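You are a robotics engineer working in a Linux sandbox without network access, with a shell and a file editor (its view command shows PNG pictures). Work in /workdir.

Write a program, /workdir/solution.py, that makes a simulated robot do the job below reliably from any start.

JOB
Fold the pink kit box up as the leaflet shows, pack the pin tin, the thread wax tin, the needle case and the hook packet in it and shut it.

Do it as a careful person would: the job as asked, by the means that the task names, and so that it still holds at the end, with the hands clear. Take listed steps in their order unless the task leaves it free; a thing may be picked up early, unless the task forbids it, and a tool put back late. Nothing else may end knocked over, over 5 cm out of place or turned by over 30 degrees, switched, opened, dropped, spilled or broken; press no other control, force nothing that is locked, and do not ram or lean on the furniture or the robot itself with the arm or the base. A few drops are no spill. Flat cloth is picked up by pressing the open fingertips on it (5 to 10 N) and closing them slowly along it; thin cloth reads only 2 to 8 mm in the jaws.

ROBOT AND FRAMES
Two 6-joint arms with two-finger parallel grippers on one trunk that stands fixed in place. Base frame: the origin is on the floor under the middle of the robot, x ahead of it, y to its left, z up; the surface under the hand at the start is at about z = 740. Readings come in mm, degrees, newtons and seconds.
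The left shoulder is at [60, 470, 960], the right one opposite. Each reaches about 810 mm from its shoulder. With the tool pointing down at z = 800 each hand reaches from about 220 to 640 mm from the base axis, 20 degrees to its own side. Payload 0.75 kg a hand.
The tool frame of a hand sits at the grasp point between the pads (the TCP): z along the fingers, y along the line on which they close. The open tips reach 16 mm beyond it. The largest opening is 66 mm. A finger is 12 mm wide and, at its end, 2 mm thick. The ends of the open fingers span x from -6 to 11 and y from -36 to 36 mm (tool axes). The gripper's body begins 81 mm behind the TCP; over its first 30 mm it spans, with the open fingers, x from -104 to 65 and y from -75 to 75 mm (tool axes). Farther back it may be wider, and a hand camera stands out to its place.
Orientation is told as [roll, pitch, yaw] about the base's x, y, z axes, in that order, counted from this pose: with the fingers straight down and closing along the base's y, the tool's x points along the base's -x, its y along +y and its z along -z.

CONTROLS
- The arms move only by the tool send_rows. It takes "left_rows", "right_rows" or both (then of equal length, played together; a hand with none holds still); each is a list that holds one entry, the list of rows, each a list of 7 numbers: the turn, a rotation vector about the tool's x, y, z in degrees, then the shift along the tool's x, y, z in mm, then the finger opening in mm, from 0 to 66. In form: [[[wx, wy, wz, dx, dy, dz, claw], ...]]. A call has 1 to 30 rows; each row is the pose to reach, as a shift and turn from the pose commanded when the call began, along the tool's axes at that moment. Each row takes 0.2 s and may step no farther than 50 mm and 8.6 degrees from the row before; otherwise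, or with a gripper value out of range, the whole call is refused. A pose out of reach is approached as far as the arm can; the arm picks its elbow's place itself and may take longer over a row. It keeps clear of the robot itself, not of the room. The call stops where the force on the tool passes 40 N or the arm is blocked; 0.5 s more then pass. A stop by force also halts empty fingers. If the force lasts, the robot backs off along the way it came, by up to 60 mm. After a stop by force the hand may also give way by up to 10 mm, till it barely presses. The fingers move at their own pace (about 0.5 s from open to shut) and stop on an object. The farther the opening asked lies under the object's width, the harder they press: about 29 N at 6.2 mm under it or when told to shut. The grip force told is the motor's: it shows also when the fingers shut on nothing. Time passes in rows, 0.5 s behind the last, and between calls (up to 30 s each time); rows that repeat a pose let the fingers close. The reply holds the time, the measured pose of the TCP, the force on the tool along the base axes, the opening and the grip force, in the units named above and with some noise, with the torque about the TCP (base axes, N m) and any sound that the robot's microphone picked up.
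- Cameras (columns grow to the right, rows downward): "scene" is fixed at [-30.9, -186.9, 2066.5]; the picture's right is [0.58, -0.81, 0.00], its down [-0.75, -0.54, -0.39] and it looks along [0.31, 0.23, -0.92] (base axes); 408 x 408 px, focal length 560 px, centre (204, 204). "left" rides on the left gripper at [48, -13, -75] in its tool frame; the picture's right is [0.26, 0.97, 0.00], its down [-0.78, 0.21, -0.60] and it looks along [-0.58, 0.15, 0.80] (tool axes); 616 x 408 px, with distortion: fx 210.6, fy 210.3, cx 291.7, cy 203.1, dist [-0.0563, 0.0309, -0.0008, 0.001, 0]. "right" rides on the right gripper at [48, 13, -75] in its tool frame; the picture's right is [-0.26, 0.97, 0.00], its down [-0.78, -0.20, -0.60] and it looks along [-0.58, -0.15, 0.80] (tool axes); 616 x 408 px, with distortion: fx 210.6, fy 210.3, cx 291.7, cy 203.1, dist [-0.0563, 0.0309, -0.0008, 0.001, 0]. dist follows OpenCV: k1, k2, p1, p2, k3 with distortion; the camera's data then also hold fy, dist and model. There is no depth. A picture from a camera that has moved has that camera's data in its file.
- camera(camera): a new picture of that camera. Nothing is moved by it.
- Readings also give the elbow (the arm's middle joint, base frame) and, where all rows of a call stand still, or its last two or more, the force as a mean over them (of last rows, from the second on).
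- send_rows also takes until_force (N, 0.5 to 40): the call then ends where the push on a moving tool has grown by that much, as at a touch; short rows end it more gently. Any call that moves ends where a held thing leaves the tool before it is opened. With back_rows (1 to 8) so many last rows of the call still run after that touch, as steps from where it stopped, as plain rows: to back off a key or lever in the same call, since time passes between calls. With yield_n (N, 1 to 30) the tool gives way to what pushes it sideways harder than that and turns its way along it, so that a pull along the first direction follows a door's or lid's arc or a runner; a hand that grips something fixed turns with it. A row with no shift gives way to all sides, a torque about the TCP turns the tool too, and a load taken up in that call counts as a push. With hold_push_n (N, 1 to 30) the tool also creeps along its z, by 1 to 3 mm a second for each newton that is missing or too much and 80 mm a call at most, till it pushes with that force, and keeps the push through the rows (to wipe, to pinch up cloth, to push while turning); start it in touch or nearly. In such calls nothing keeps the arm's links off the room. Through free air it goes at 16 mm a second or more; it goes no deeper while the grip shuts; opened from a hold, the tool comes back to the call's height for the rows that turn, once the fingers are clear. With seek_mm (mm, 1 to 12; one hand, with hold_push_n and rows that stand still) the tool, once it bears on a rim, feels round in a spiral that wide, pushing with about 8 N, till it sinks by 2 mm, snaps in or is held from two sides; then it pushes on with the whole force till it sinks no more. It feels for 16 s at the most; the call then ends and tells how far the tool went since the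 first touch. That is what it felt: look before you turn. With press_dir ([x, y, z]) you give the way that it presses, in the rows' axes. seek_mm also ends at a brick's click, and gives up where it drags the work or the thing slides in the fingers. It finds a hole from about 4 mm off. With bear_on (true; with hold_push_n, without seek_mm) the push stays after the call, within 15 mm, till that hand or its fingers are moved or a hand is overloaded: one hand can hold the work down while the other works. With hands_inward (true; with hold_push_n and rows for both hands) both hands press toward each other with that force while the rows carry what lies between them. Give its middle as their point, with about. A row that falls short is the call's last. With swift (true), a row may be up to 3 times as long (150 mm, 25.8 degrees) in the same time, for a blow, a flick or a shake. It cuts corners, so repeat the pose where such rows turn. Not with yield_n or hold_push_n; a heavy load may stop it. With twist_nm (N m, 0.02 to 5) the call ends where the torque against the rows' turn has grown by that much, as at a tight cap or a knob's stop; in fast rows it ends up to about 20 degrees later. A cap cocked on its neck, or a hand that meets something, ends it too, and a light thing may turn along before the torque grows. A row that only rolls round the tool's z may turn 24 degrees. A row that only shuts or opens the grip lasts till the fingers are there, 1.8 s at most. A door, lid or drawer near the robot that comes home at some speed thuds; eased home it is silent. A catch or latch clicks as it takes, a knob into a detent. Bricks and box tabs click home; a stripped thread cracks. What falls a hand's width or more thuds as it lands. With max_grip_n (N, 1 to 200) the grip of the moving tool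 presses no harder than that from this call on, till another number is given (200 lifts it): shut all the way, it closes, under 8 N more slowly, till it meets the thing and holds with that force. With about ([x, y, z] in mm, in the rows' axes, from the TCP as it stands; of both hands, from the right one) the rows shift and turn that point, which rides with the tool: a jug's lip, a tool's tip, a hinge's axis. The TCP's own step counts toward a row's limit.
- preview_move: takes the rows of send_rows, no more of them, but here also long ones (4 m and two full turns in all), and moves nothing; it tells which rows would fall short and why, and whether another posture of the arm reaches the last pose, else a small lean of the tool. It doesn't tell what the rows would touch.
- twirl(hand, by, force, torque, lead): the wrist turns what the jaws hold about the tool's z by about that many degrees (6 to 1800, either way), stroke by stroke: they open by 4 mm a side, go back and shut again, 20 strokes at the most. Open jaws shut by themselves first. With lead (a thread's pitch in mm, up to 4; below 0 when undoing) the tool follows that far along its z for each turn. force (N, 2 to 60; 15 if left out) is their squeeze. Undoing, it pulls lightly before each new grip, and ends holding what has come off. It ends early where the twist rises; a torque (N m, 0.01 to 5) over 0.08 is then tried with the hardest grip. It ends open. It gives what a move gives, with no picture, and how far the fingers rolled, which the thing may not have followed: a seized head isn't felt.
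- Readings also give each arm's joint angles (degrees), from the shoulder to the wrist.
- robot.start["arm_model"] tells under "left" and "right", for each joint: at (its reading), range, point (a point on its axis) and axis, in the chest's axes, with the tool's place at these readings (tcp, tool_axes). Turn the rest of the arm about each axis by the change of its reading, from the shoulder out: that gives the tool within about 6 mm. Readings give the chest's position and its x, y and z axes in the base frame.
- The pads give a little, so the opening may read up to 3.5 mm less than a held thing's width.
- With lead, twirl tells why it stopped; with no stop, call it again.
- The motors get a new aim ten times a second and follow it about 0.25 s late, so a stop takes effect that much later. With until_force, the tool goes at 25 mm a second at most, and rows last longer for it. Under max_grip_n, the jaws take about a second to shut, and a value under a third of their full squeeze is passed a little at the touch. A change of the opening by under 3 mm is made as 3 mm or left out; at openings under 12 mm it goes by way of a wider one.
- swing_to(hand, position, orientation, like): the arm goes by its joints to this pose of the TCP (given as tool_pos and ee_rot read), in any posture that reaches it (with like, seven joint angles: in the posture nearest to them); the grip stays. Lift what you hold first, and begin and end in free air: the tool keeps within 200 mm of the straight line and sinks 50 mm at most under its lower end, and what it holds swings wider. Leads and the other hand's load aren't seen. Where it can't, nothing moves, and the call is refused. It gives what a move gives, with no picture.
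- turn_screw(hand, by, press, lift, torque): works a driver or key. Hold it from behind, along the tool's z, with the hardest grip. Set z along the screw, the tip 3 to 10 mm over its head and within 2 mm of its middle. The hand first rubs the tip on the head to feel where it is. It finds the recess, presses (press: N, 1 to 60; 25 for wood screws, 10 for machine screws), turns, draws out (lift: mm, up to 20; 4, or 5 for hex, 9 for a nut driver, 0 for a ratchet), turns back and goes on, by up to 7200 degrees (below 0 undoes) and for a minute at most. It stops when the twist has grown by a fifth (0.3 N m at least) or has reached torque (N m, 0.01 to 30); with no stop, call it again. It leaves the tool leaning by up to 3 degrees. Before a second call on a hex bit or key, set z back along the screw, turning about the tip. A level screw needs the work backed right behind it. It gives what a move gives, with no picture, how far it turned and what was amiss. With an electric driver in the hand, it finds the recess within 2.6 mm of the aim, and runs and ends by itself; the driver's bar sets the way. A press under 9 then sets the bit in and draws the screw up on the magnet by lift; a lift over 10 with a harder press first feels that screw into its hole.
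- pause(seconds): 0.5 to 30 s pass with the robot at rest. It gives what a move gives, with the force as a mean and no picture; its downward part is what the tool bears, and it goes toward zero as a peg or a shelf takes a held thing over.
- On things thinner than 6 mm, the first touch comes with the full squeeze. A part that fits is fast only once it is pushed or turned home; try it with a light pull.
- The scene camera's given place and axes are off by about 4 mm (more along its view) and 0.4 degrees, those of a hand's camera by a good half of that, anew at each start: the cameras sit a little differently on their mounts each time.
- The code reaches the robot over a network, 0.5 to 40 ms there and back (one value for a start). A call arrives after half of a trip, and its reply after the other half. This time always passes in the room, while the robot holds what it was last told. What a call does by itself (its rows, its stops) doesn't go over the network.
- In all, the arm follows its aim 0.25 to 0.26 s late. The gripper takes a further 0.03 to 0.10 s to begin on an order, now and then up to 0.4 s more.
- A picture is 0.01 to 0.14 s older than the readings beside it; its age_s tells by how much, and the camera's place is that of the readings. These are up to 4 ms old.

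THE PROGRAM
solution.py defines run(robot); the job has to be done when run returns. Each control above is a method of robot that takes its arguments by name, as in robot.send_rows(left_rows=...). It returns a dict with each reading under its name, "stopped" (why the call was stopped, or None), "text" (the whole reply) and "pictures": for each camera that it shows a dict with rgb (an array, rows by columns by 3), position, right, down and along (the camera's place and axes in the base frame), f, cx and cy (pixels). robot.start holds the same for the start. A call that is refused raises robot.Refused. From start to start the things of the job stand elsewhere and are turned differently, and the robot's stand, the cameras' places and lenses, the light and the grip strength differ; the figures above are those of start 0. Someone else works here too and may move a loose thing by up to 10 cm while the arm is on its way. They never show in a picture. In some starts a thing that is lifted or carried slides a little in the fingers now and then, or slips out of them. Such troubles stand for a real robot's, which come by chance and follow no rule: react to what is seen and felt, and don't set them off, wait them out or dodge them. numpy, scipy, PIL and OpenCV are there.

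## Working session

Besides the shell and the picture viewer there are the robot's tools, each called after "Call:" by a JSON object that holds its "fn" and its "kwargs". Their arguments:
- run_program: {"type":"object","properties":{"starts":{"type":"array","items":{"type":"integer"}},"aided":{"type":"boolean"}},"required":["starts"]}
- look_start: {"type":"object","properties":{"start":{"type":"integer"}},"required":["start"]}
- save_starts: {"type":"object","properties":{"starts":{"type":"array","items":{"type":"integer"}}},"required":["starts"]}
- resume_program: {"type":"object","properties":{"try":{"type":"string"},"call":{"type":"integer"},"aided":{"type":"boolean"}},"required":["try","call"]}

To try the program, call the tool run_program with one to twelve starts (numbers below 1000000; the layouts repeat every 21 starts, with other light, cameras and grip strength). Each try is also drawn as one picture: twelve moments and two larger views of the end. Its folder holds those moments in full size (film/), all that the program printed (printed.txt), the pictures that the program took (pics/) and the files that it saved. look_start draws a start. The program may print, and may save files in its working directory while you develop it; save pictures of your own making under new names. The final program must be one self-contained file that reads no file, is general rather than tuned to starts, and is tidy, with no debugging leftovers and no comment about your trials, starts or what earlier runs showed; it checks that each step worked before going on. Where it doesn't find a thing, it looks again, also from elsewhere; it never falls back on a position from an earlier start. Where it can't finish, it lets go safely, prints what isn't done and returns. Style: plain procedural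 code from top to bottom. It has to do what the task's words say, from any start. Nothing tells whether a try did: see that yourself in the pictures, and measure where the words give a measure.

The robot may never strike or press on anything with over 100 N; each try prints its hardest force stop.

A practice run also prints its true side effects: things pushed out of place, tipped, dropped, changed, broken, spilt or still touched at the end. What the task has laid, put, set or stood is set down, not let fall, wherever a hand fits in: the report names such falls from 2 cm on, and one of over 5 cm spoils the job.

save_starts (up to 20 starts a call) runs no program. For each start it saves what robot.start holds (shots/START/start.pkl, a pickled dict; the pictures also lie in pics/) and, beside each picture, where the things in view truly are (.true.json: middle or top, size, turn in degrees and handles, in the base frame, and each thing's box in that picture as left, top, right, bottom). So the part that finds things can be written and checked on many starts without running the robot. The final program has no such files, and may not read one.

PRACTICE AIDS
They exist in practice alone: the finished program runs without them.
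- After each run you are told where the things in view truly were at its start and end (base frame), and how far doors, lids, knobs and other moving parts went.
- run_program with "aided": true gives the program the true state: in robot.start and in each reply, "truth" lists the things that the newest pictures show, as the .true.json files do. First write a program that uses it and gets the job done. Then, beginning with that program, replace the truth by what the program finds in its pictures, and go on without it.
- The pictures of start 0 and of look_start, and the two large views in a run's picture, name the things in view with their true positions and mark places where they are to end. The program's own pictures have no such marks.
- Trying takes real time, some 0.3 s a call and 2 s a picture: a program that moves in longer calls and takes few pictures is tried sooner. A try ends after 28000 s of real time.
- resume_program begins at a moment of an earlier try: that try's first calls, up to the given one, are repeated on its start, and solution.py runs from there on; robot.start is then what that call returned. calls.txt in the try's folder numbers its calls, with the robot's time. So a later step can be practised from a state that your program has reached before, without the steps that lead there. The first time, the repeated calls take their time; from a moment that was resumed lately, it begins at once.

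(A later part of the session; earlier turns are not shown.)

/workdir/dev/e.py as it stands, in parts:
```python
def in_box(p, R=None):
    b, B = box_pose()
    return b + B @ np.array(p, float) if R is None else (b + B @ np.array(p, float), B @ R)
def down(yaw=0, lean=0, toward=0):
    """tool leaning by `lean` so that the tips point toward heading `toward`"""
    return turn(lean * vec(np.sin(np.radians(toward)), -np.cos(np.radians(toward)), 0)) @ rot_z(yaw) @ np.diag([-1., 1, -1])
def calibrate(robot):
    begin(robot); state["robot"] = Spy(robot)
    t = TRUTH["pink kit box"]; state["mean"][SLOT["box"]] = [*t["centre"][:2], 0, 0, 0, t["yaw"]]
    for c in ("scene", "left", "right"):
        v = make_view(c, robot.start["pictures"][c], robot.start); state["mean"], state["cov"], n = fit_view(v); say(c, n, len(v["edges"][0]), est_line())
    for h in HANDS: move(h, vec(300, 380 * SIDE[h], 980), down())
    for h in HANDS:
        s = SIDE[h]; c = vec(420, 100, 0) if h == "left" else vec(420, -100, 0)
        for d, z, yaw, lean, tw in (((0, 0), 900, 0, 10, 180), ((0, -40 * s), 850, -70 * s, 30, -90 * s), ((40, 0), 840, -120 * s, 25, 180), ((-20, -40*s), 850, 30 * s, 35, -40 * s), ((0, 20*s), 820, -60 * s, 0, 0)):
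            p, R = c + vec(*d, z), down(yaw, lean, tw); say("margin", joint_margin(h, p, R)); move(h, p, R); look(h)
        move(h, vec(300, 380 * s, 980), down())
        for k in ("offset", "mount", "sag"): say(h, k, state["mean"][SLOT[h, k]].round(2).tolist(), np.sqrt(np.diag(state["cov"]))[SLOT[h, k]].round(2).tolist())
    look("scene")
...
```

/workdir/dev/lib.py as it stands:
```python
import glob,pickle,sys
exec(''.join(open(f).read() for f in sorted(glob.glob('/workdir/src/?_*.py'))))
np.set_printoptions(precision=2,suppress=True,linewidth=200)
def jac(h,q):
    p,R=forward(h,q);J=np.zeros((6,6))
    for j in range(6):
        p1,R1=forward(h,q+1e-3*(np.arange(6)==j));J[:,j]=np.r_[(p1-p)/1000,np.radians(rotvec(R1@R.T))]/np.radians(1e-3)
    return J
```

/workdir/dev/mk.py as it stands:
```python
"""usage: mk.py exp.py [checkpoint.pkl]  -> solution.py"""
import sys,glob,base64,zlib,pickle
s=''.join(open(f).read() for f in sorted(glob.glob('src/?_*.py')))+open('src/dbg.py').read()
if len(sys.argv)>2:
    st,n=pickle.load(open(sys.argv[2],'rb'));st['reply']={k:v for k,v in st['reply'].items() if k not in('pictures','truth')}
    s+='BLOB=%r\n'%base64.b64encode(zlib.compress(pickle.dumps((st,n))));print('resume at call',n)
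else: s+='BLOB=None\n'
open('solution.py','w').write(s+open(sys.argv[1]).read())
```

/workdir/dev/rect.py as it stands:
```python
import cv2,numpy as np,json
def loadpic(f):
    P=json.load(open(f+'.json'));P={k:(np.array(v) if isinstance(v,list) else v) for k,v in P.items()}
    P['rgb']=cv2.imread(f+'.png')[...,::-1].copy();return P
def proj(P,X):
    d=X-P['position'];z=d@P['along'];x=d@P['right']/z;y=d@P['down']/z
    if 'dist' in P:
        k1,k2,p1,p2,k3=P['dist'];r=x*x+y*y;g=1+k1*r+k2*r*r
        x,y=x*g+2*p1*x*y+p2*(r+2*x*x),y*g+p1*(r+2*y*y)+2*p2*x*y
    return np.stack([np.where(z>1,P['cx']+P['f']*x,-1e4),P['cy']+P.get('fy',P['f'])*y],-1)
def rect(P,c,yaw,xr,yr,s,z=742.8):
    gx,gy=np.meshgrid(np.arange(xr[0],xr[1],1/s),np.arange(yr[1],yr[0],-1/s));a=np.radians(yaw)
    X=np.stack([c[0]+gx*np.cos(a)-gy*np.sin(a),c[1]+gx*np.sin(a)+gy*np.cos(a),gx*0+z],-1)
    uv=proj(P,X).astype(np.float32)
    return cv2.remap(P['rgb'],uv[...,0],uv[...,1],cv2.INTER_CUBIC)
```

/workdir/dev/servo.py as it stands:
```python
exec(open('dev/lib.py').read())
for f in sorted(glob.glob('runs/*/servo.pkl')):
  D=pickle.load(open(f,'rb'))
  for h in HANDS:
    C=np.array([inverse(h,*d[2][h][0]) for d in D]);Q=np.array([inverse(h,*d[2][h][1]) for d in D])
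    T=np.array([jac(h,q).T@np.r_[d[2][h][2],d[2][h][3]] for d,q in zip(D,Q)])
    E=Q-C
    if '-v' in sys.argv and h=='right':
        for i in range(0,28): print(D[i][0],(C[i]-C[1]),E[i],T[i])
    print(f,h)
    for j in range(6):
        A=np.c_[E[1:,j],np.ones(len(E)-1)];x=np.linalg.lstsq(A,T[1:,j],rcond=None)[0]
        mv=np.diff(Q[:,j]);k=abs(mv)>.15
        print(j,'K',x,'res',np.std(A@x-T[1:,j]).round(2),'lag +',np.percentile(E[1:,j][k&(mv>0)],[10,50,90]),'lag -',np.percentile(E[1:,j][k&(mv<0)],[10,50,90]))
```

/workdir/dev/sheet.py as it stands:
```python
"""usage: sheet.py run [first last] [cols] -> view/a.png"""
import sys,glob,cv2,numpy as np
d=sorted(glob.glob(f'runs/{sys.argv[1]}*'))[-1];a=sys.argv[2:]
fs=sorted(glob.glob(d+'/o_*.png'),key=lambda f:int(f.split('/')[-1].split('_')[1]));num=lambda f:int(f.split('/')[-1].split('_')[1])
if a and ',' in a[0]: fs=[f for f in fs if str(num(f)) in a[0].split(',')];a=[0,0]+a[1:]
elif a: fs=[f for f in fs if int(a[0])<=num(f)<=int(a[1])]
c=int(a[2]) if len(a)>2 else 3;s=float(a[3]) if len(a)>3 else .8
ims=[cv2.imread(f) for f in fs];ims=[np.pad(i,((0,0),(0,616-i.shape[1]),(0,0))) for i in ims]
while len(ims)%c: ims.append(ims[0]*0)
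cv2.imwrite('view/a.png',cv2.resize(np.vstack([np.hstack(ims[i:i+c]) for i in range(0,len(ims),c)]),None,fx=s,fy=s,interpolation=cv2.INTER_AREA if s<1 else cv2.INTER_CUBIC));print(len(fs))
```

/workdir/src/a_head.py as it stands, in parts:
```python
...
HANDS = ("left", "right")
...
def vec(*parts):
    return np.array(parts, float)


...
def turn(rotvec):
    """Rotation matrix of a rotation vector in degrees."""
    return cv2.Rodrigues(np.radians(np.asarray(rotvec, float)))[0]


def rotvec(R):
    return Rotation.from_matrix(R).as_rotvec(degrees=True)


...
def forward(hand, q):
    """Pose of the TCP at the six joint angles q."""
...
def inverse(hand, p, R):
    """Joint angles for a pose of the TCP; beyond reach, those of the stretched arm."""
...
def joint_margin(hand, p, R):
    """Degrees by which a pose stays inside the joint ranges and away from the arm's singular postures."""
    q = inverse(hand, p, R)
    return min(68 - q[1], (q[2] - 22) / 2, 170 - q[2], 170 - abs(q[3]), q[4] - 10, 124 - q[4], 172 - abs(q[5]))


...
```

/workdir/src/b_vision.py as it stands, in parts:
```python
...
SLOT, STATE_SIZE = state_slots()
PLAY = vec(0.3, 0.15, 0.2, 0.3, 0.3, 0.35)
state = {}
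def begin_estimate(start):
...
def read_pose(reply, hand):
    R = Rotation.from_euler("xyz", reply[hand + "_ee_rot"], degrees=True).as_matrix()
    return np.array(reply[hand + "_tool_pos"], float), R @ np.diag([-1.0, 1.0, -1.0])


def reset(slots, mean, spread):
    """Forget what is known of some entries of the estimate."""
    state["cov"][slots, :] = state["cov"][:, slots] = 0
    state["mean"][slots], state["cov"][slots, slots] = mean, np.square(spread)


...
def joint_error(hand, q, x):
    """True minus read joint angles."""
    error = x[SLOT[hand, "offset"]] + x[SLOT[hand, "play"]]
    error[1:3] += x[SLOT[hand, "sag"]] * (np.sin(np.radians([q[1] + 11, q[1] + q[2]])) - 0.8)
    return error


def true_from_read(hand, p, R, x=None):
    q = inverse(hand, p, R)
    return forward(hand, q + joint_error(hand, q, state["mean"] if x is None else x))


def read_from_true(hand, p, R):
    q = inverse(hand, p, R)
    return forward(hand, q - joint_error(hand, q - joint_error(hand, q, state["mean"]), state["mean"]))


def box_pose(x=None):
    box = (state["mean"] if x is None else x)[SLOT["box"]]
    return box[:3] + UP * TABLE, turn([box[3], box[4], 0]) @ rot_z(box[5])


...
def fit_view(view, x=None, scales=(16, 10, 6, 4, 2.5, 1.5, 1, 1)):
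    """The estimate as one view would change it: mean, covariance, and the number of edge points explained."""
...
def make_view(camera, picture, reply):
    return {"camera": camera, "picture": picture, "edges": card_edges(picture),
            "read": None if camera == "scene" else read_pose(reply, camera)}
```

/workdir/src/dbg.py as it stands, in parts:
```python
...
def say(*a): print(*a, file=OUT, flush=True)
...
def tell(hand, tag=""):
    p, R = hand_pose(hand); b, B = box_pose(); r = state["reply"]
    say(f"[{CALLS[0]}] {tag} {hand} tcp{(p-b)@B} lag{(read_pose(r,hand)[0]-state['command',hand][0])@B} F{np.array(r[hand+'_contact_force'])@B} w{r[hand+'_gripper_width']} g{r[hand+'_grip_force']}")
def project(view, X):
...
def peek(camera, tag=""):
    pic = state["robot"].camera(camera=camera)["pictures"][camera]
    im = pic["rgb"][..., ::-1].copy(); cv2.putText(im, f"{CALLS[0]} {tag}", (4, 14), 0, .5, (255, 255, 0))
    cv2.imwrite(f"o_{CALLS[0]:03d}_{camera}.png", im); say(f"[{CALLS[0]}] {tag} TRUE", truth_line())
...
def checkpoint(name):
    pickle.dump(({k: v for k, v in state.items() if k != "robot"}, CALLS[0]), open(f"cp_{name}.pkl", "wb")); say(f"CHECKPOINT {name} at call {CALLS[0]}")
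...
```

Call:
{"fn": "run_program", "kwargs": {"starts": [9,3], "aided": true}}

```text
start 9: the program ran to its end; ended at 104 s after 123 calls; force stops 0; side effects: none; picture: runs/007_start9/film.png
truly, at the start (base frame, mm): pink kit box middle [448.0, -71.0, 741.0], turned 0.0 degrees; pin tin middle [528.0, 374.0, 757.0], turned -88.0 degrees; pink kit box inside top [448.0, -69.0, 743.0], turned 0.0 degrees; thread wax tin middle [532.0, 294.0, 757.0], turned -88.0 degrees; needle case middle [455.0, 331.0, 757.0], turned -84.0 degrees; hook packet middle [382.0, 328.0, 757.0], turned -93.0 degrees; notions board middle [460.0, 331.0, 744.0], turned -88.0 degrees; pink kit box left side middle [328.0, -71.0, 741.0], turned to 0.0 degrees (shut 90.0, open 0.0); pink kit box left back ear middle [328.0, 25.0, 741.0], turned to 0.0 degrees (shut 90.0, open 0.0); pink kit box lid flap middle [449.0, 201.0, 741.0], turned to 0.0 degrees (shut 90.0, open 0.0); pink kit box left lid wing middle [339.0, 119.0, 741.0], turned to 0.0 degrees (shut 90.0, open 0.0); pink kit box left front ear middle [328.0, -168.0, 741.0], turned to -0.0 degrees (shut 90.0, open 0.0); pink kit box back wall middle [449.0, 25.0, 741.0], turned to -0.0 degrees (shut 90.0, open 0.0); pink kit box lid middle [449.0, 115.0, 741.0], turned to 0.0 degrees (shut 90.0, open 0.0); pink kit box front wall middle [448.0, -167.0, 741.0], turned to -0.0 degrees (shut 90.0, open 0.0); pink kit box wall top middle [448.0, -194.0, 741.0], turned to -0.0 degrees (shut 90.0, open 0.0)
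truly, at the end (base frame, mm): pink kit box middle [448.0, -71.0, 741.0], turned 0.0 degrees; pin tin middle [528.0, 374.0, 757.0], turned -88.0 degrees; pink kit box inside top [448.0, -69.0, 743.0], turned 0.0 degrees; thread wax tin middle [532.0, 294.0, 757.0], turned -88.0 degrees; needle case middle [455.0, 331.0, 757.0], turned -84.0 degrees; hook packet middle [382.0, 328.0, 757.0], turned -93.0 degrees; notions board middle [460.0, 331.0, 744.0], turned -88.0 degrees; pink kit box inner wall middle [448.0, -221.0, 741.0], turned to 0.0 degrees (shut 90.0, open 0.0); pink kit box lid flap middle [449.0, 201.0, 741.0], turned to 0.0 degrees (shut 90.0, open 0.0); pink kit box wall top middle [448.0, -194.0, 741.0], turned to -0.0 degrees (shut 90.0, open 0.0); pink kit box left front ear middle [328.0, -168.0, 741.0], turned to -0.0 degrees (shut 90.0, open 0.0); pink kit box front wall middle [448.0, -167.0, 741.0], turned to -0.0 degrees (shut 90.0, open 0.0); pink kit box left lid wing middle [339.0, 119.0, 741.0], turned to 0.0 degrees (shut 90.0, open 0.0); pink kit box lid middle [449.0, 115.0, 741.0], turned to 0.0 degrees (shut 90.0, open 0.0); pink kit box right front ear middle [569.0, -169.0, 741.0], turned to -0.0 degrees (shut 90.0, open 0.0); pink kit box left side middle [328.0, -71.0, 741.0], turned to 0.0 degrees (shut 90.0, open 0.0)
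truly, parts that move: pink kit box left side turns from 90 (shut) to 0 (open) degrees: 0 at the start, 0 to 0 on the way, 0 at the end; pink kit box left back ear turns from 90 (shut) to 0 (open) degrees: 0 at the start, 0 to 0 on the way, 0 at the end; pink kit box lid flap turns from 90 (shut) to 0 (open) degrees: 0 at the start, 0 to 0 on the way, 0 at the end; pink kit box left lid wing turns from 90 (shut) to 0 (open) degrees: 0 at the start, 0 to 0 on the way, 0 at the end; pink kit box left front ear turns from 90 (shut) to 0 (open) degrees: -0 at the start, -0 to -0 on the way, -0 at the end; pink kit box back wall turns from 90 (shut) to 0 (open) degrees: -0 at the start, -0 to -0 on the way, -0 at the end; pink kit box lid turns from 90 (shut) to 0 (open) degrees: 0 at the start, 0 to 0 on the way, 0 at the end; pink kit box front wall turns from 90 (shut) to 0 (open) degrees: -0 at the start, -0 to -0 on the way, -0 at the end

start 3: the program ran to its end; ended at 104 s after 123 calls; force stops 0; side effects: none; picture: runs/007_start3/film.png
truly, at the start (base frame, mm): pink kit box middle [457.0, -120.0, 741.0], turned -1.0 degrees; pin tin middle [508.0, 326.0, 757.0], turned -84.0 degrees; pink kit box inside top [457.0, -118.0, 743.0], turned -1.0 degrees; thread wax tin middle [516.0, 247.0, 757.0], turned -84.0 degrees; needle case middle [437.0, 279.0, 757.0], turned -80.0 degrees; hook packet middle [365.0, 271.0, 757.0], turned -89.0 degrees; pink kit box left back ear middle [338.0, -23.0, 741.0], turned to 0.0 degrees (shut 90.0, open 0.0); pink kit box left lid wing middle [350.0, 71.0, 741.0], turned to 0.0 degrees (shut 90.0, open 0.0); pink kit box left side middle [337.0, -118.0, 741.0], turned to 0.0 degrees (shut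 90.0, open 0.0); pink kit box back wall middle [459.0, -24.0, 741.0], turned to -0.0 degrees (shut 90.0, open 0.0); pink kit box lid middle [460.0, 67.0, 741.0], turned to 0.0 degrees (shut 90.0, open 0.0); notions board middle [442.0, 279.0, 744.0], turned -84.0 degrees; pink kit box left front ear middle [336.0, -215.0, 741.0], turned to -0.0 degrees (shut 90.0, open 0.0); pink kit box lid flap middle [461.0, 153.0, 741.0], turned to 0.0 degrees (shut 90.0, open 0.0); pink kit box front wall middle [456.0, -215.0, 741.0], turned to -0.0 degrees (shut 90.0, open 0.0); pink kit box right back ear middle [579.0, -26.0, 741.0], turned to 0.0 degrees (shut 90.0, open 0.0)
truly, at the end (base frame, mm): pink kit box middle [457.0, -120.0, 741.0], turned -1.0 degrees; pin tin middle [508.0, 326.0, 757.0], turned -84.0 degrees; pink kit box inside top [457.0, -118.0, 743.0], turned -1.0 degrees; thread wax tin middle [516.0, 247.0, 757.0], turned -84.0 degrees; needle case middle [437.0, 279.0, 757.0], turned -80.0 degrees; hook packet middle [365.0, 271.0, 757.0], turned -89.0 degrees; notions board middle [442.0, 279.0, 744.0], turned -84.0 degrees; pink kit box inner wall middle [455.0, -270.0, 741.0], turned to 0.0 degrees (shut 90.0, open 0.0); pink kit box left front ear middle [336.0, -215.0, 741.0], turned to -0.0 degrees (shut 90.0, open 0.0); pink kit box wall top middle [456.0, -243.0, 741.0], turned to -0.0 degrees (shut 90.0, open 0.0); pink kit box front wall middle [456.0, -215.0, 741.0], turned to -0.0 degrees (shut 90.0, open 0.0); pink kit box lid flap middle [461.0, 153.0, 741.0], turned to 0.0 degrees (shut 90.0, open 0.0); pink kit box left side middle [337.0, -118.0, 741.0], turned to 0.0 degrees (shut 90.0, open 0.0); pink kit box right front ear middle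 [577.0, -219.0, 741.0], turned to -0.0 degrees (shut 90.0, open 0.0); pink kit box left lid wing middle [350.0, 71.0, 741.0], turned to 0.0 degrees (shut 90.0, open 0.0); pink kit box lid middle [460.0, 67.0, 741.0], turned to 0.0 degrees (shut 90.0, open 0.0)
truly, parts that move: pink kit box left back ear turns from 90 (shut) to 0 (open) degrees: 0 at the start, 0 to 0 on the way, 0 at the end; pink kit box left lid wing turns from 90 (shut) to 0 (open) degrees: 0 at the start, 0 to 0 on the way, 0 at the end; pink kit box left side turns from 90 (shut) to 0 (open) degrees: 0 at the start, 0 to 0 on the way, 0 at the end; pink kit box back wall turns from 90 (shut) to 0 (open) degrees: -0 at the start, -0 to -0 on the way, -0 at the end; pink kit box lid turns from 90 (shut) to 0 (open) degrees: 0 at the start, 0 to 0 on the way, 0 at the end; pink kit box left front ear turns from 90 (shut) to 0 (open) degrees: -0 at the start, -0 to -0 on the way, -0 at the end; pink kit box lid flap turns from 90 (shut) to 0 (open) degrees: 0 at the start, 0 to 0 on the way, 0 at the end; pink kit box front wall turns from 90 (shut) to 0 (open) degrees: -0 at the start, -0 to -0 on the way, -0 at the end
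```

```bash
cd /workdir; cat $(ls -d runs/* | tail -1)/dbg.txt | cut -c1-260; python3 dev/servo.py -v | awk 'NR<=28 || !/^(small|pause|big|start)/'
```

```text
runs/007_start3/servo.pkl left
0 K [-0.07  0.  ] res 0.47 lag + [-0.32 -0.18 -0.01] lag - [-0.04  0.07  0.23]
1 K [1.62 0.06] res 0.79 lag + [-0.94 -0.68 -0.28] lag - [0.97 1.18 1.64]
2 K [3.77 0.15] res 1.11 lag + [-0.7  -0.43 -0.11] lag - [0.18 0.47 0.62]
3 K [0.41 0.04] res 0.3 lag + [-0.72 -0.49  0.1 ] lag - [-0.4  -0.05  0.41]
4 K [ 0.41 -0.07] res 0.92 lag + [-0.53 -0.37 -0.12] lag - [0.08 0.26 0.55]
5 K [ 0.03 -0.  ] res 0.05 lag + [-0.56 -0.13  0.21] lag - [-0.11  0.28  0.63]
start [ 18.13  38.78 -81.46  -0.01  43.62  48.03] [0. 0. 0. 0. 0. 0.] [ 0.2  -0.11 -0.27  0.07 -0.25  0.01]
big [0. 0. 0. 0. 0. 0.] [ 0.14  1.2  -0.61  0.36  0.07 -0.14] [-0.15  0.04 -3.78 -0.13 -2.29 -0.02]
small [ 0.35  0.35  0.5  -1.   -1.   -1.  ] [-0.35  0.66 -0.43  0.87 -0.17 -0.63] [-0.26 -0.68 -3.68 -0.07 -1.84  0.02]
small [ 0.7  0.7  1.  -2.  -2.  -2. ] [-0.33  0.35 -0.22  0.62 -0.3  -0.38] [-0.3  -0.86 -3.5  -0.12 -1.61  0.03]
small [ 1.05  1.05  1.5  -3.   -3.   -3.  ] [-0.46 -0.04 -0.5   0.99  0.14 -0.5 ] [-0.11 -0.9  -2.37 -0.01 -0.88  0.05]
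small [ 1.4  1.4  2.  -4.  -4.  -4. ] [-0.39 -0.34 -0.38  0.97 -0.21 -0.26] [-0.07 -0.96 -2.53  0.1  -0.97  0.09]
small [ 1.75  1.75  2.5  -5.   -5.   -5.  ] [-0.06 -0.68 -0.69  0.63  0.21  0.23] [ 0.07 -1.25 -1.67  0.09 -0.3   0.07]
small [ 2.1  2.1  3.  -6.  -6.  -6. ] [-0.21 -1.02 -0.47  0.78  0.1  -0.1 ] [-0.12 -1.59 -1.83  0.02 -0.23  0.09]
pause [ 2.1  2.1  3.  -6.  -6.  -6. ] [-0.21 -0.95 -0.44  0.78  0.09 -0.1 ] [ 0.03 -1.68 -1.7   0.1  -0.14  0.09]
small [ 1.75  1.75  2.5  -5.   -5.   -5.  ] [ 0.16 -0.62  0.14  0.24 -0.6  -0.28] [ 0.36 -0.21  0.13  0.05 -0.05 -0.06]
small [ 1.4  1.4  2.  -4.  -4.  -4. ] [ 0.19 -0.29  0.62  0.27 -0.64 -0.45] [-0.08  0.9   2.08 -0.13  0.7  -0.08]
small [ 1.05  1.05  1.5  -3.   -3.   -3.  ] [ 0.11  0.07  0.66  0.57 -0.41 -0.77] [ 0.36  2.07  2.69  0.06  0.56 -0.1 ]
small [ 0.7  0.7  1.  -2.  -2.  -2. ] [ 0.08  0.42  0.59  0.38 -0.27 -0.84] [ 0.15  2.26  2.17 -0.    0.11 -0.04]
small [ 0.35  0.35  0.5  -1.   -1.   -1.  ] [ 0.1   0.71  0.75  0.5  -0.65 -0.79] [ 0.01  2.16  2.03 -0.14  0.06 -0.09]
small [ 0.  0.  0. -0. -0.  0.] [-0.05  0.81  0.7   0.53 -0.46 -1.03] [ 0.54  2.62  1.97  0.12 -0.21 -0.06]
small [-0.53 -0.53 -0.75  1.5   1.5   1.5 ] [ 0.18  0.89  0.82  0.21 -0.58 -0.49] [ 0.25  2.48  1.72  0.01 -0.32 -0.06]
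small [-1.05 -1.05 -1.5   3.    3.    3.  ] [-0.1   0.9   0.79  0.41 -0.64 -0.66] [ 0.19  2.51  2.03 -0.14 -0.14 -0.08]
small [-1.57 -1.58 -2.25  4.5   4.5   4.5 ] [ 0.09  0.77  0.73  0.2  -0.33 -0.56] [ 0.55  2.24  1.73  0.06 -0.22 -0.07]
small [-2.1 -2.1 -3.   6.   6.   6. ] [-0.05  0.99  0.66  0.32 -0.54 -0.49] [ 0.01  2.59  1.78 -0.22 -0.39 -0.04]
small [-2.62 -2.63 -3.75  7.5   7.5   7.5 ] [ 0.    0.99  0.71  0.49 -0.4  -0.72] [ 0.55  2.53  2.06  0.   -0.15 -0.02]
small [-3.15 -3.15 -4.5   9.    9.    9.  ] [-0.01  0.8   0.96  0.44 -0.71 -0.8 ] [ 0.18  2.74  2.04 -0.27 -0.33 -0.06]
runs/007_start3/servo.pkl right
0 K [-0.23  0.03] res 0.51 lag + [-0.25 -0.12 -0.  ] lag - [-0.09  0.09  0.25]
1 K [1.47 0.33] res 0.93 lag + [-1.51 -0.86 -0.62] lag - [0.8  1.22 1.57]
2 K [ 3.75 -0.54] res 1.27 lag + [-0.62 -0.22  0.04] lag - [0.24 0.65 0.81]
3 K [ 0.44 -0.4 ] res 0.31 lag + [0.28 0.55 0.95] lag - [0.62 0.97 1.46]
4 K [ 0.37 -0.13] res 0.99 lag + [-0.65 -0.4  -0.01] lag - [-0.2   0.17  0.7 ]
5 K [0.03 0.01] res 0.05 lag + [-1.23 -0.72 -0.44] lag - [-0.64 -0.38  0.06]
runs/007_start9/servo.pkl left
0 K [ 0.18 -0.02] res 0.39 lag + [-0.24 -0.11  0.02] lag - [0.01 0.12 0.28]
1 K [ 1.5  -0.03] res 0.73 lag + [-0.79 -0.61 -0.4 ] lag - [0.88 1.12 1.54]
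2 K [3.65 0.5 ] res 1.03 lag + [-0.65 -0.49 -0.27] lag - [-0.05  0.27  0.47]
3 K [0.4  0.12] res 0.26 lag + [-1.22 -0.67 -0.07] lag - [-0.51 -0.27  0.35]
4 K [ 0.55 -0.1 ] res 0.8 lag + [-0.46 -0.26 -0.04] lag - [0.16 0.37 0.63]
5 K [ 0.02 -0.01] res 0.06 lag + [-0.33 -0.03  0.6 ] lag - [0.15 0.48 0.83]
runs/007_start9/servo.pkl right
0 K [-0.09 -0.02] res 0.49 lag + [-0.36 -0.21 -0.09] lag - [-0.12  0.01  0.16]
1 K [1.55 0.12] res 0.78 lag + [-0.91 -0.72 -0.51] lag - [0.79 1.21 1.45]
2 K [ 4.29 -0.41] res 1.08 lag + [-0.52 -0.22 -0.06] lag - [0.31 0.45 0.66]
3 K [ 0.53 -0.45] res 0.26 lag + [0.2  0.55 0.92] lag - [0.65 1.03 1.38]
4 K [ 0.21 -0.17] res 0.9 lag + [-0.5  -0.21  0.09] lag - [0.05 0.38 0.84]
5 K [0.01 0.01] res 0.06 lag + [-1.28 -0.79 -0.29] lag - [-0.87 -0.4  -0.09]
```

```bash
cd /workdir; python3 - <<'E'
import sys;sys.path.insert(0,'dev')
from rect import *
A=[];b=[]
for i in range(20):
    P=loadpic(f'shots/{i}/pics/000_scene');im=cv2.GaussianBlur(P['rgb'].astype(np.float32),(0,0),.7)
    xs=np.arange(120,260,.5);res=[]
    for y in np.arange(60,300,20):
        uv=proj(P,np.c_[xs,xs*0+y,xs*0+830]).astype(np.float32)
        if uv.min()<1 or uv.max()>406: continue
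        c=cv2.remap(im,uv[None,:,0],uv[None,:,1],cv2.INTER_LINEAR)[0];d=np.abs(c-c[:10].mean(0)).sum(1)
        res.append(xs[np.argmax(d>45)])
    if len(res)>4: x=np.median(res);sl=(x-P['position'][0])/(P['position'][2]-830);print(i,x,round(sl,3),end=' | ');A.append([1,sl]);b.append(x)
print(np.linalg.lstsq(np.array(A),np.array(b),rcond=None)[0])
# table near edge, leaflet foot
for i in range(20):
    P=loadpic(f'shots/{i}/pics/000_scene');R=rect(P,[0,0],0,(150,900),(-600,500),.3,740)
    if i==0: ims=[]
    ims.append(cv2.rotate(R,cv2.ROTATE_90_COUNTERCLOCKWISE))
cv2.imwrite('view/a.png',np.vstack([np.hstack(ims[k:k+5]) for k in range(0,20,5)])[...,::-1])
E
```

```text
0 183.75 0.174 | 1 178.5 0.111 | 2 186.0 -0.009 | 3 172.0 0.113 | 4 174.5 0.131 | 5 177.5 -0.039 | 6 174.5 0.001 | 7 177.25 0.21 | 8 182.5 0.131 | 9 174.0 0.089 | 10 181.75 -0.025 | 11 180.5 0.125 | 12 192.75 0.001 | 13 178.5 0.081 | 14 175.5 -0.089 | 15 177.75 0.028 | 16 186.75 0.025 | 17 184.5 -0.023 | 18 177.0 0.345 | 19 171.75 -0.111 | [179.60689859  -3.85477335]
```

View /workdir/view/a.png

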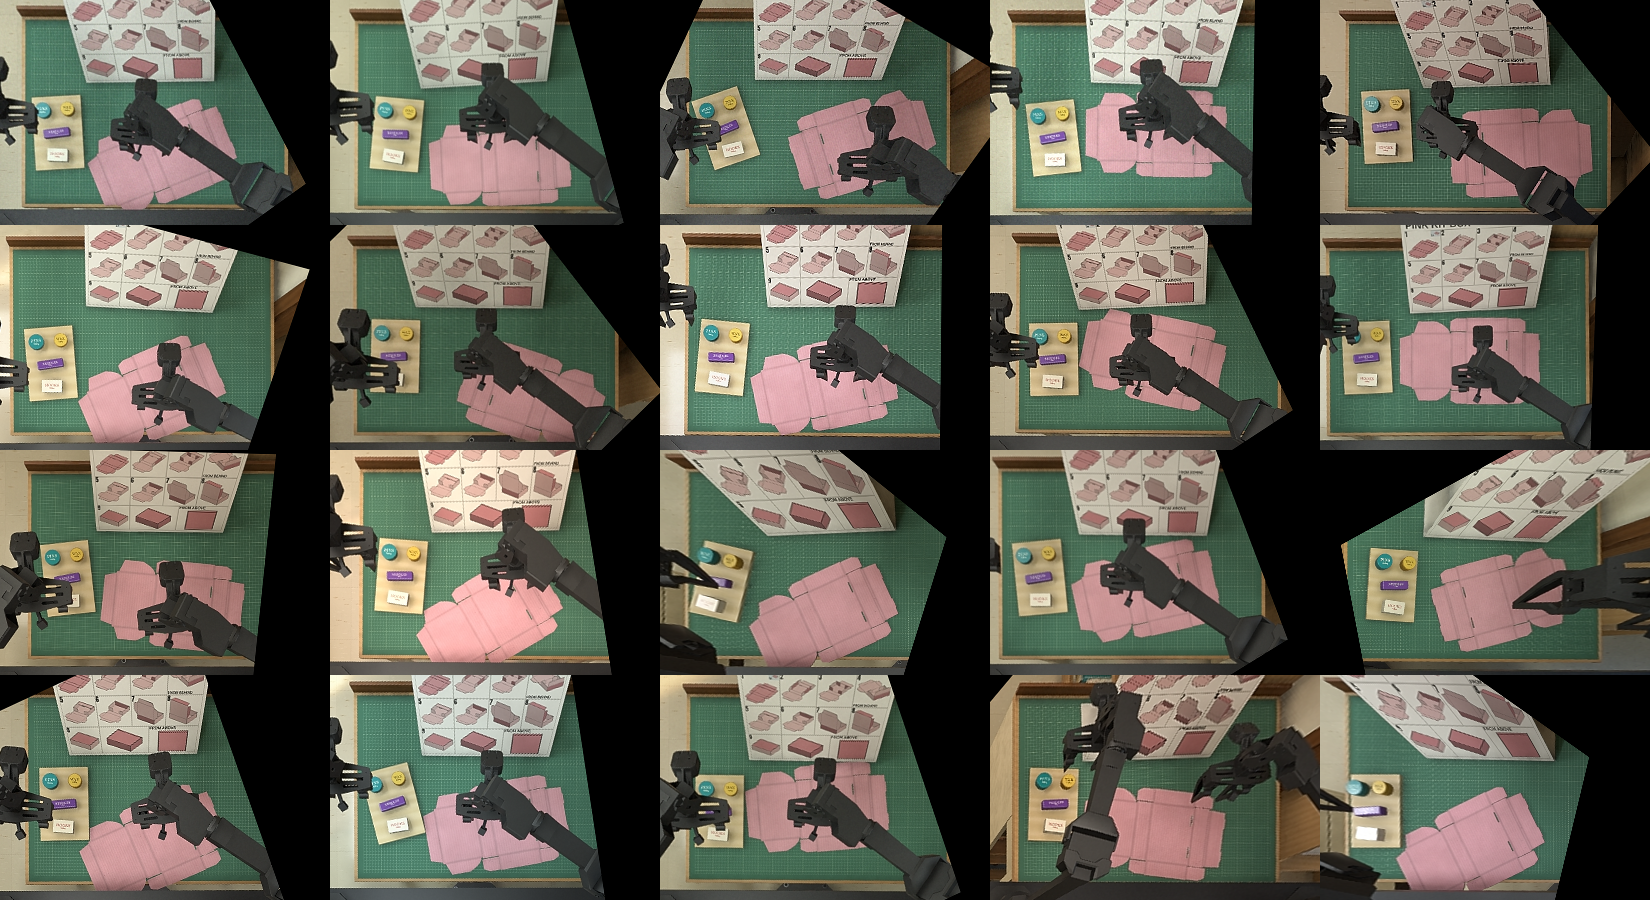

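```bash
cd /workdir; cat > src/c_motion.py <<'E'

# ---------------------------------------------------------------- moving
# The joints are springs with friction: each is led by its friction's width in the way it is going.
# A pose beyond a surface then presses on it in proportion to the depth.

FRICTION = vec(0.12, 0.88, 0.38, 0.2, 0.27, 0.2)


def begin(robot):
    state.clear()
    state["robot"], state["reply"] = robot, robot.start
    for hand in HANDS:
        restart_command(hand)
        state["claw", hand] = float(np.clip(robot.start[hand + "_gripper_width"], 0, 66))
    begin_estimate(robot.start)


def read_joints(hand):
    return inverse(hand, *read_pose(state["reply"], hand))


def restart_command(hand):
    state["command", hand] = read_pose(state["reply"], hand)
    state["aim", hand], state["lead", hand], state["bias", hand] = read_joints(hand), np.zeros(6), np.zeros(6)


def hand_pose(hand):
    """Where the TCP truly is."""
    return true_from_read(hand, *read_pose(state["reply"], hand))


def aimed_pose(hand):
    """Where the TCP would truly be if nothing were in its way."""
    return true_from_read(hand, *forward(hand, state["aim", hand]))


def joints_for(hand, p, R):
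    """The joint readings at which the TCP truly has this pose."""
    q = inverse(hand, p, R)
    return q - joint_error(hand, q - joint_error(hand, q, state["mean"]), state["mean"])


def between(a, b, step, degrees):
    """Evenly spaced poses from a (left out) to b."""
    swing = rotvec(a[1].T @ b[1])
    n = int(max(1, np.ceil(np.linalg.norm(b[0] - a[0]) / step), np.ceil(np.linalg.norm(swing) / degrees)))
    return [(a[0] + (b[0] - a[0]) * k / n, a[1] @ turn(swing * k / n)) for k in range(1, n + 1)]


def send(tracks, **options):
    """Play tracks of (joint readings, opening) for one hand or both."""
    count = max(len(track) for track in tracks.values())
    rows = {hand: [(*state["command", hand], None)] for hand in tracks}
    for k in range(count):
        targets = {}
        for hand, track in tracks.items():
            q, claw = track[min(k, len(track) - 1)]
            state["lead", hand] = np.clip(state["lead", hand] + 12 * (q - state["aim", hand]), -FRICTION, FRICTION)
            state["aim", hand], state["claw", hand] = q, claw
            targets[hand] = between(rows[hand][-1], forward(hand, q + state["lead", hand] - state["bias", hand]), 48, 8.4)
        n = max(len(poses) for poses in targets.values())
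        for hand, poses in targets.items():
            rows[hand] += [(*pose, state["claw", hand]) for pose in poses + poses[-1:] * (n - len(poses))]
    for first in range(1, len(rows[hand]), 30):
        arguments = {}
        for hand in tracks:
            (p0, R0), part = state["command", hand], rows[hand][first:first + 30]
            arguments[hand + "_rows"] = [[[*map(float, rotvec(R0.T @ R)), *map(float, (p - p0) @ R0), float(claw)]
                                          for p, R, claw in part]]
            state["command", hand] = part[-1][:2]
        state["reply"] = state["robot"].send_rows(**arguments, **options)
        if state["reply"]["stopped"] or "commanded pose is now" in state["reply"]["text"]:
            for hand in tracks:
                restart_command(hand)
            return False
    return True


def track_through(hand, poses, claw=None, step=25, degrees=5):
    """A track along straight lines through true poses."""
    last, track = aimed_pose(hand), []
    for pose in poses:
        track += [(joints_for(hand, *at), state["claw", hand] if claw is None else claw)
                  for at in between(last, pose, step, degrees)]
        last = pose
    return track


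def follow(hand, poses, claw=None, step=25, degrees=5, **options):
    reset(SLOT[hand, "play"], 0, PLAY)
    return send({hand: track_through(hand, poses, claw, step, degrees)}, **options)


def move(hand, p, R, claw=None, step=25, degrees=5, **options):
    return follow(hand, [(p, R)], claw, step, degrees, **options)


def swing_track(hand, p, R, claw=None):
    """A track that is straight in the joints, for free air."""
    q0, q1 = state["aim", hand], joints_for(hand, p, R)
    poses = [forward(hand, q0 + (q1 - q0) * k / 20) for k in range(21)]
    length = sum(max(np.linalg.norm(b[0] - a[0]) / 35, np.linalg.norm(rotvec(a[1].T @ b[1])) / 7)
                 for a, b in zip(poses, poses[1:]))
    n = int(length) + 1
    return [(q0 + (q1 - q0) * k / n, state["claw", hand] if claw is None else claw) for k in [*range(1, n), n - 0.3, n]]


def swing(hand, p, R, claw=None):
    reset(SLOT[hand, "play"], 0, PLAY)
    done = send({hand: swing_track(hand, p, R, claw)})
    if done:
        state["bias", hand] += 0.5 * (read_joints(hand) - state["aim", hand])
    return done


def set_claw(hand, claw, **options):
    return send({hand: [(state["aim", hand], claw)] * 2}, **options)


def look(camera):
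    view = make_view(camera, state["robot"].camera(camera=camera)["pictures"][camera], state["reply"])
    state["mean"], state["cov"], view["explained"] = fit_view(view)
    return view

E
python3 - <<'E'
s=open('/workdir/src/dbg.py').read()
s=s.replace("lag{(read_pose(r,hand)[0]-state['command',hand][0])@B}","err{(p-aimed_pose(hand)[0])@B} q{np.round(read_joints(hand)).astype(int)}")
open('/workdir/src/dbg.py','w').write(s)
s=open('/workdir/src/b_vision.py').read()
i=s.index("def read_from_true");j=s.index("def box_pose");s=s[:i]+s[j:]
open('/workdir/src/b_vision.py','w').write(s)
s=open('/workdir/dev/common.py').read()
s=s.replace("move(h,","swing(h,").replace("((40, 0), 840, -120 * s, 25, 180)","((40, 0), 840, -120 * s, 12, 180)").replace('say("margin", joint_margin(h, p, R)); ','').replace("look(h)\n","look(h); tell(h)\n")
s+='''
def tip_pose(point, R, finger, claw):
    """TCP pose (box frame in, base frame out) that puts a fingertip's inner edge at a point"""
    return in_box(np.array(point, float) - R @ vec(2.5, finger * claw / 2, 16), R)
def tip_now(h, finger):
    p, R = hand_pose(h); b, B = box_pose()
    return (p + R @ vec(2.5, finger * state["reply"][h + "_gripper_width"] / 2, 16) - b) @ B
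'''
open('/workdir/dev/common.py','w').write(s)
E
cat dev/common.py > dev/e.py; cat >> dev/e.py <<'E'
def run(robot):
    calibrate(robot); checkpoint("cal")
    h = "left"; R = down(-40, 28, -55)
    swing(h, *tip_pose([0, 60, 60], R, 0, 0), 0); tell(h, "above")
    move(h, *tip_pose([0, 60, 10], R, 0, 0), step=10); tell(h, "near")
    move(h, *tip_pose([0, 60, -10], R, 0, 0), step=5); tell(h, "press")
    h = "right"; R = down(90, 15, 0); f = 1 if R[0, 1] < 0 else -1
    say("finger", f, R)
    swing(h, *tip_pose([-152, -20, 50], R, f, 66), 66); look(h)
    move(h, *tip_pose([-152, -20, 8], R, f, 66), step=10); tell(h, "near"); say(tip_now(h, f)); look(h)
    move(h, *tip_pose([-152, -20, -3], R, f, 66), step=4); tell(h, "press"); say(tip_now(h, f)); look(h)
    checkpoint("edge")
    for x in (-146, -140, -134, -128):
        move(h, *tip_pose([x, -20, -3], R, f, 66), step=2); tell(h, "push %d" % x); say(tip_now(h, f))
    peek(h)
    for z in (2, 6, 12, 20):
        move(h, *tip_pose([-128, -20, z], R, f, 66), step=2); tell(h, "lift %d" % z); say(tip_now(h, f)); peek(h)
    peek("scene")
E
python3 dev/mk.py dev/e.py
```

```text
(no output)
```

Call:
{"fn": "run_program", "kwargs": {"starts": [9], "aided": true}}

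```text
start 9: the program ran to its end; ended at 72 s after 48 calls; force stops 0; side effects: kitbox is still touched; picture: runs/008_start9/film.png
truly, at the start (base frame, mm): pink kit box middle [448.0, -71.0, 741.0], turned 0.0 degrees; pin tin middle [528.0, 374.0, 757.0], turned -88.0 degrees; pink kit box inside top [448.0, -69.0, 743.0], turned 0.0 degrees; thread wax tin middle [532.0, 294.0, 757.0], turned -88.0 degrees; needle case middle [455.0, 331.0, 757.0], turned -84.0 degrees; hook packet middle [382.0, 328.0, 757.0], turned -93.0 degrees; notions board middle [460.0, 331.0, 744.0], turned -88.0 degrees; pink kit box left side middle [328.0, -71.0, 741.0], turned to 0.0 degrees (shut 90.0, open 0.0); pink kit box left back ear middle [328.0, 25.0, 741.0], turned to 0.0 degrees (shut 90.0, open 0.0); pink kit box lid flap middle [449.0, 201.0, 741.0], turned to 0.0 degrees (shut 90.0, open 0.0); pink kit box left lid wing middle [339.0, 119.0, 741.0], turned to 0.0 degrees (shut 90.0, open 0.0); pink kit box left front ear middle [328.0, -168.0, 741.0], turned to -0.0 degrees (shut 90.0, open 0.0); pink kit box back wall middle [449.0, 25.0, 741.0], turned to -0.0 degrees (shut 90.0, open 0.0); pink kit box lid middle [449.0, 115.0, 741.0], turned to 0.0 degrees (shut 90.0, open 0.0); pink kit box front wall middle [448.0, -167.0, 741.0], turned to -0.0 degrees (shut 90.0, open 0.0); pink kit box wall top middle [448.0, -194.0, 741.0], turned to -0.0 degrees (shut 90.0, open 0.0)
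truly, at the end (base frame, mm): pink kit box middle [461.0, -77.0, 741.0], turned 1.0 degrees; pin tin middle [528.0, 374.0, 757.0], turned -88.0 degrees; pink kit box inside top [461.0, -75.0, 743.0], turned 1.0 degrees; thread wax tin middle [532.0, 294.0, 757.0], turned -88.0 degrees; needle case middle [455.0, 331.0, 757.0], turned -84.0 degrees; hook packet middle [382.0, 328.0, 757.0], turned -93.0 degrees; pink kit box back wall middle [459.0, 19.0, 742.0], turned to 0.0 degrees (shut 90.0, open 0.0); pink kit box left side middle [340.0, -79.0, 742.0], turned to 0.3 degrees (shut 90.0, open 0.0); pink kit box left front ear middle [342.0, -177.0, 742.0], turned to -0.0 degrees (shut 90.0, open 0.0); pink kit box left back ear middle [338.0, 16.0, 742.0], turned to 0.1 degrees (shut 90.0, open 0.0); pink kit box lid middle [457.0, 109.0, 742.0], turned to -0.0 degrees (shut 90.0, open 0.0); pink kit box right back ear middle [579.0, 20.0, 742.0], turned to 0.6 degrees (shut 90.0, open 0.0); pink kit box right side middle [581.0, -75.0, 742.0], turned to 0.0 degrees (shut 90.0, open 0.0); pink kit box front wall middle [462.0, -173.0, 742.0], turned to 0.0 degrees (shut 90.0, open 0.0); pink kit box wall top middle [463.0, -200.0, 742.0], turned to -0.0 degrees (shut 90.0, open 0.0); pink kit box left lid wing middle [347.0, 110.0, 742.0], turned to 0.0 degrees (shut 90.0, open 0.0)
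truly, parts that move: pink kit box left side turns from 90 (shut) to 0 (open) degrees: 0 at the start, 0 to 6.5 on the way, 0.3 at the end; pink kit box left back ear turns from 90 (shut) to 0 (open) degrees: 0 at the start, 0 to 0.1 on the way, 0.1 at the end; pink kit box lid flap turns from 90 (shut) to 0 (open) degrees: 0 at the start, 0 to 0 on the way, 0 at the end; pink kit box left lid wing turns from 90 (shut) to 0 (open) degrees: 0 at the start, 0 to 0 on the way, 0 at the end; pink kit box left front ear turns from 90 (shut) to 0 (open) degrees: -0 at the start, -0 to -0 on the way, -0 at the end; pink kit box back wall turns from 90 (shut) to 0 (open) degrees: -0 at the start, -0 to 0.6 on the way, 0 at the end; pink kit box lid turns from 90 (shut) to 0 (open) degrees: 0 at the start, 0 to 0 on the way, -0 at the end; pink kit box front wall turns from 90 (shut) to 0 (open) degrees: -0 at the start, -0 to -0 on the way, 0 at the end
```

```bash
cd /workdir; cat $(ls -d runs/* | tail -1)/dbg.txt | cut -c1-200; python3 dev/sheet.py 008 30 99
```

```text
scene 528 531 [449.4 -59.4  -0.1] 
left 341 346 [451.6 -65.   -0.1] 
right 614 618 [447.4 -66.5  -0.1] 
[4] look left 676/733 EST [447.4 -67.3  -0.1]   TRUE [448.0, -71.0, 741.0] 0.0 t0 
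[4]  left tcp[-27.3 169.9 150.6] err[-0.6  2.2 -7.5] q[44 43 58  5 87 44] F[-12.7  11.7  -1.4] w66.1 g0.0
[6] look left 640/653 EST [446.5 -68.1  -0. ]   TRUE [448.0, -71.0, 741.0] 0.0 t0 
[6]  left tcp[-27.9 132.7 101.2] err[-1.2  1.5 -6.2] q[ 42  35  86  31  43 -48] F[11.  -9.9 -3.6] w66.1 g0.2
[8] look left 833/841 EST [447.2 -68.8  -0. ]   TRUE [448.0, -71.0, 741.0] 0.0 t0 
[8]  left tcp[ 14.5 167.8  99.1] err[ 0.5 -1.5  0.1] q[ 41  56  43   6  89 -79] F[-3.1  2.6  2. ] w66.1 g0.1
[10] look left 978/1065 EST [447.1 -69.1   0. ]   TRUE [448.0, -71.0, 741.0] 0.0 t0 
[10]  left tcp[-49.4 129.9 107.5] err[-1.2  2.3 -2.7] q[ 54  27 102 -27  18 106] F[ 5.1 -8.3 -5.7] w66.1 g0.0
[12] look left 866/882 EST [446.4 -68.9   0. ]   TRUE [448.0, -71.0, 741.0] 0.0 t0 
[12]  left tcp[-27.6 187.1  82.3] err[-0.  -1.8  1.9] q[ 45  39  78  -2  62 -14] F[-10.8   9.3   0. ] w66.1 g0.0
left offset [-0.86, -0.72, 0.61, 2.0, 0.84, -1.46] [0.4, 0.46, 0.6, 0.19, 0.25, 0.46]
left mount [1.32, -1.08, -1.38, -0.08, 0.0, 0.03] [0.86, 0.72, 1.79, 0.14, 0.14, 0.3]
left sag [0.19, -0.02] [0.43, 0.64]
[15] look right 540/547 EST [442.5 -71.7  -0.3]   TRUE [448.0, -71.0, 741.0] 0.0 t0 
[15]  right tcp[-26.2 -26.2 161.3] err[-2.   0.6 -1.8] q[44 42 57  7 85 44] F[-13.7 -13.2  -2.3] w66.1 g0.0
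[17] look right 510/538 EST [441.6 -72.1  -0.4]   TRUE [448.0, -71.0, 741.0] 0.0 t0 
[17]  right tcp[-26.1  12.8 101.9] err[-3.   1.2 -7.6] q[ 42  35  87  33  40 -50] F[10.5 10.4 -3.4] w66.1 g0.1
[19] look right 742/937 EST [440.4 -73.   -0.5]   TRUE [448.0, -71.0, 741.0] 0.0 t0 
[19]  right tcp[ 19.1 -25.9 102.5] err[0.3 0.2 1.6] q[ 41  55  44   8  86 -80] F[-17.9 -14.5  -0.6] w66.1 g0.0
[21] look right 535/567 EST [439.6 -73.1  -0.6]   TRUE [448.0, -71.0, 741.0] 0.0 t0 
[21]  right tcp[-40.2  13.9 108.3] err[ 0.5  1.3 -1. ] q[ 54  27 102 -25  15 104] F[ 7.6 10.5 -4.7] w66.1 g0.2
[23] look right 700/895 EST [440.  -72.7  -0.6]   TRUE [448.0, -71.0, 741.0] 0.0 t0 
[23]  right tcp[-18.6 -44.5  81.3] err[0.1 1.1 1.3] q[ 45  39  78   0  59 -16] F[-11.1  -9.8   1.7] w66.1 g0.1
right offset [-0.52, -0.1, 0.18, 0.14, 3.77, 0.12] [0.23, 0.48, 0.64, 0.2, 0.29, 0.44]
right mount [-0.73, -0.77, -0.89, -0.14, 0.05, 0.01] [1.03, 0.96, 1.91, 0.17, 0.15, 0.3]
right sag [-0.49, -0.1] [0.56, 0.66]
[25] look scene 570/572 EST [440.2 -72.6  -0.6]   TRUE [448.0, -71.0, 741.0] 0.0 t0 
CHECKPOINT cal at call 25
[26] above left tcp[-1.9 68.6 69.2] err[ 0.7  3.8 -6.1] q[51 45 73  1 33  9] F[-7.4 10.8  3.3] w0.0 g25.3
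[27] near left tcp[-2.4 65.7 23.7] err[ 0.2  0.9 -1.6] q[51 51 73  3 28  8] F[-8.5 10.1  3.4] w0.0 g25.7
[28] press left tcp[ 3.3 59.3 22.6] err[ 5.9 -5.5 17.4] q[51 52 73  3 26  7] F[-10.9  10.5  17.6] w0.0 g25.2
finger 1 [[-0.  -1.   0.3]
 [-1.   0.   0. ]
 [-0.  -0.3 -1. ]]
[30] look right 636/744 EST [441.3 -71.6  -0.5]   TRUE [455.0, -78.0, 741.0] 0.0 t0 
[31] near right tcp[-124.   -16.8   33.3] err[0.3 0.7 1.3] q[ 62  34 100 -22  37 -12] F[1.1 2.7 3.7] w66.1 g0.1
[-151.5  -19.3    9. ]
[32] look right 626/724 EST [441.8 -71.3  -0.4]   TRUE [455.0, -78.0, 741.0] 0.0 t0 
[33] press right tcp[-125.5  -18.5   22.6] err[-1.3 -1.   1.6] q[ 62  35 100 -22  36 -12] F[-4.8 -6.4  8. ] w66.1 g0.1
[-153.3  -21.4   -1.4]
[34] look right 598/726 EST [442.  -71.1  -0.4]   TRUE [455.0, -78.0, 741.0] 0.0 t0 
CHECKPOINT edge at call 34
[35] push -146 right tcp[-121.4  -16.3   21.9] err[-3.2  1.2  0.9] q[ 62  36  99 -21  36 -13] F[-8.5 -9.2  4.4] w66.1 g0.1
[-149.2  -19.2   -2.1]
[36] push -140 right tcp[-114.2  -15.4   21.9] err[-1.9  2.1  0.9] q[ 61  36  98 -21  36 -14] F[ -7.4 -10.3   3.7] w66.1 g0.1
[-142.   -18.1   -2. ]
[37] push -134 right tcp[-113.   -15.4   21.9] err[-6.7  2.1  0.9] q[ 61  36  98 -20  37 -16] F[-12.1 -13.1   6.8] w66.1 g0.1
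[-140.9  -18.4   -1.8]
[38] push -128 right tcp[-110.7  -14.9   21.7] err[-10.5   2.6   0.7] q[ 60  37  97 -19  37 -17] F[-16.1 -13.3   9.2] w66.1 g0.5
[-138.8  -18.1   -1.9]
[39]  TRUE [457.0, -78.0, 741.0] 0.0 t0 
[40] lift 2 right tcp[-107.6  -16.4   22.2] err[-7.4  1.1 -3.7] q[ 60  37  97 -19  37 -16] F[-5.4 -3.4 -5.9] w66.1 g0.6
[-135.7  -19.4   -1.4]
[41]  TRUE [460.0, -77.0, 741.0] 1.0 t0 
[42] lift 6 right tcp[-107.4  -16.8   24.2] err[-7.1  0.7 -5.8] q[ 60  36  97 -19  38 -16] F[-3.   1.2 -8.1] w66.1 g0.0
[-135.4  -19.7    0.6]
[43]  TRUE [460.0, -77.0, 741.0] 1.0 t0 ssi-=2
[44] lift 12 right tcp[-106.9  -17.1   28.8] err[-6.7  0.4 -7.1] q[ 60  36  96 -19  39 -17] F[-3.   0.4 -8.6] w66.1 g0.1
[-135.1  -20.1    5.4]
[45]  TRUE [461.0, -77.0, 742.0] 1.0 t1 back=1 ssi-=6 bea+=1
[46] lift 20 right tcp[-100.7  -16.7   41.1] err[-0.4  0.8 -2.9] q[ 59  35  96 -19  39 -18] F[ 2.8  2.7 -6.6] w66.1 g0.1
[-128.6  -19.4   17.2]
[47]  TRUE [461.0, -77.0, 741.0] 1.0 t0 bea+=1
[48]  TRUE [461.0, -77.0, 741.0] 1.0 t0 bea+=1
9
```

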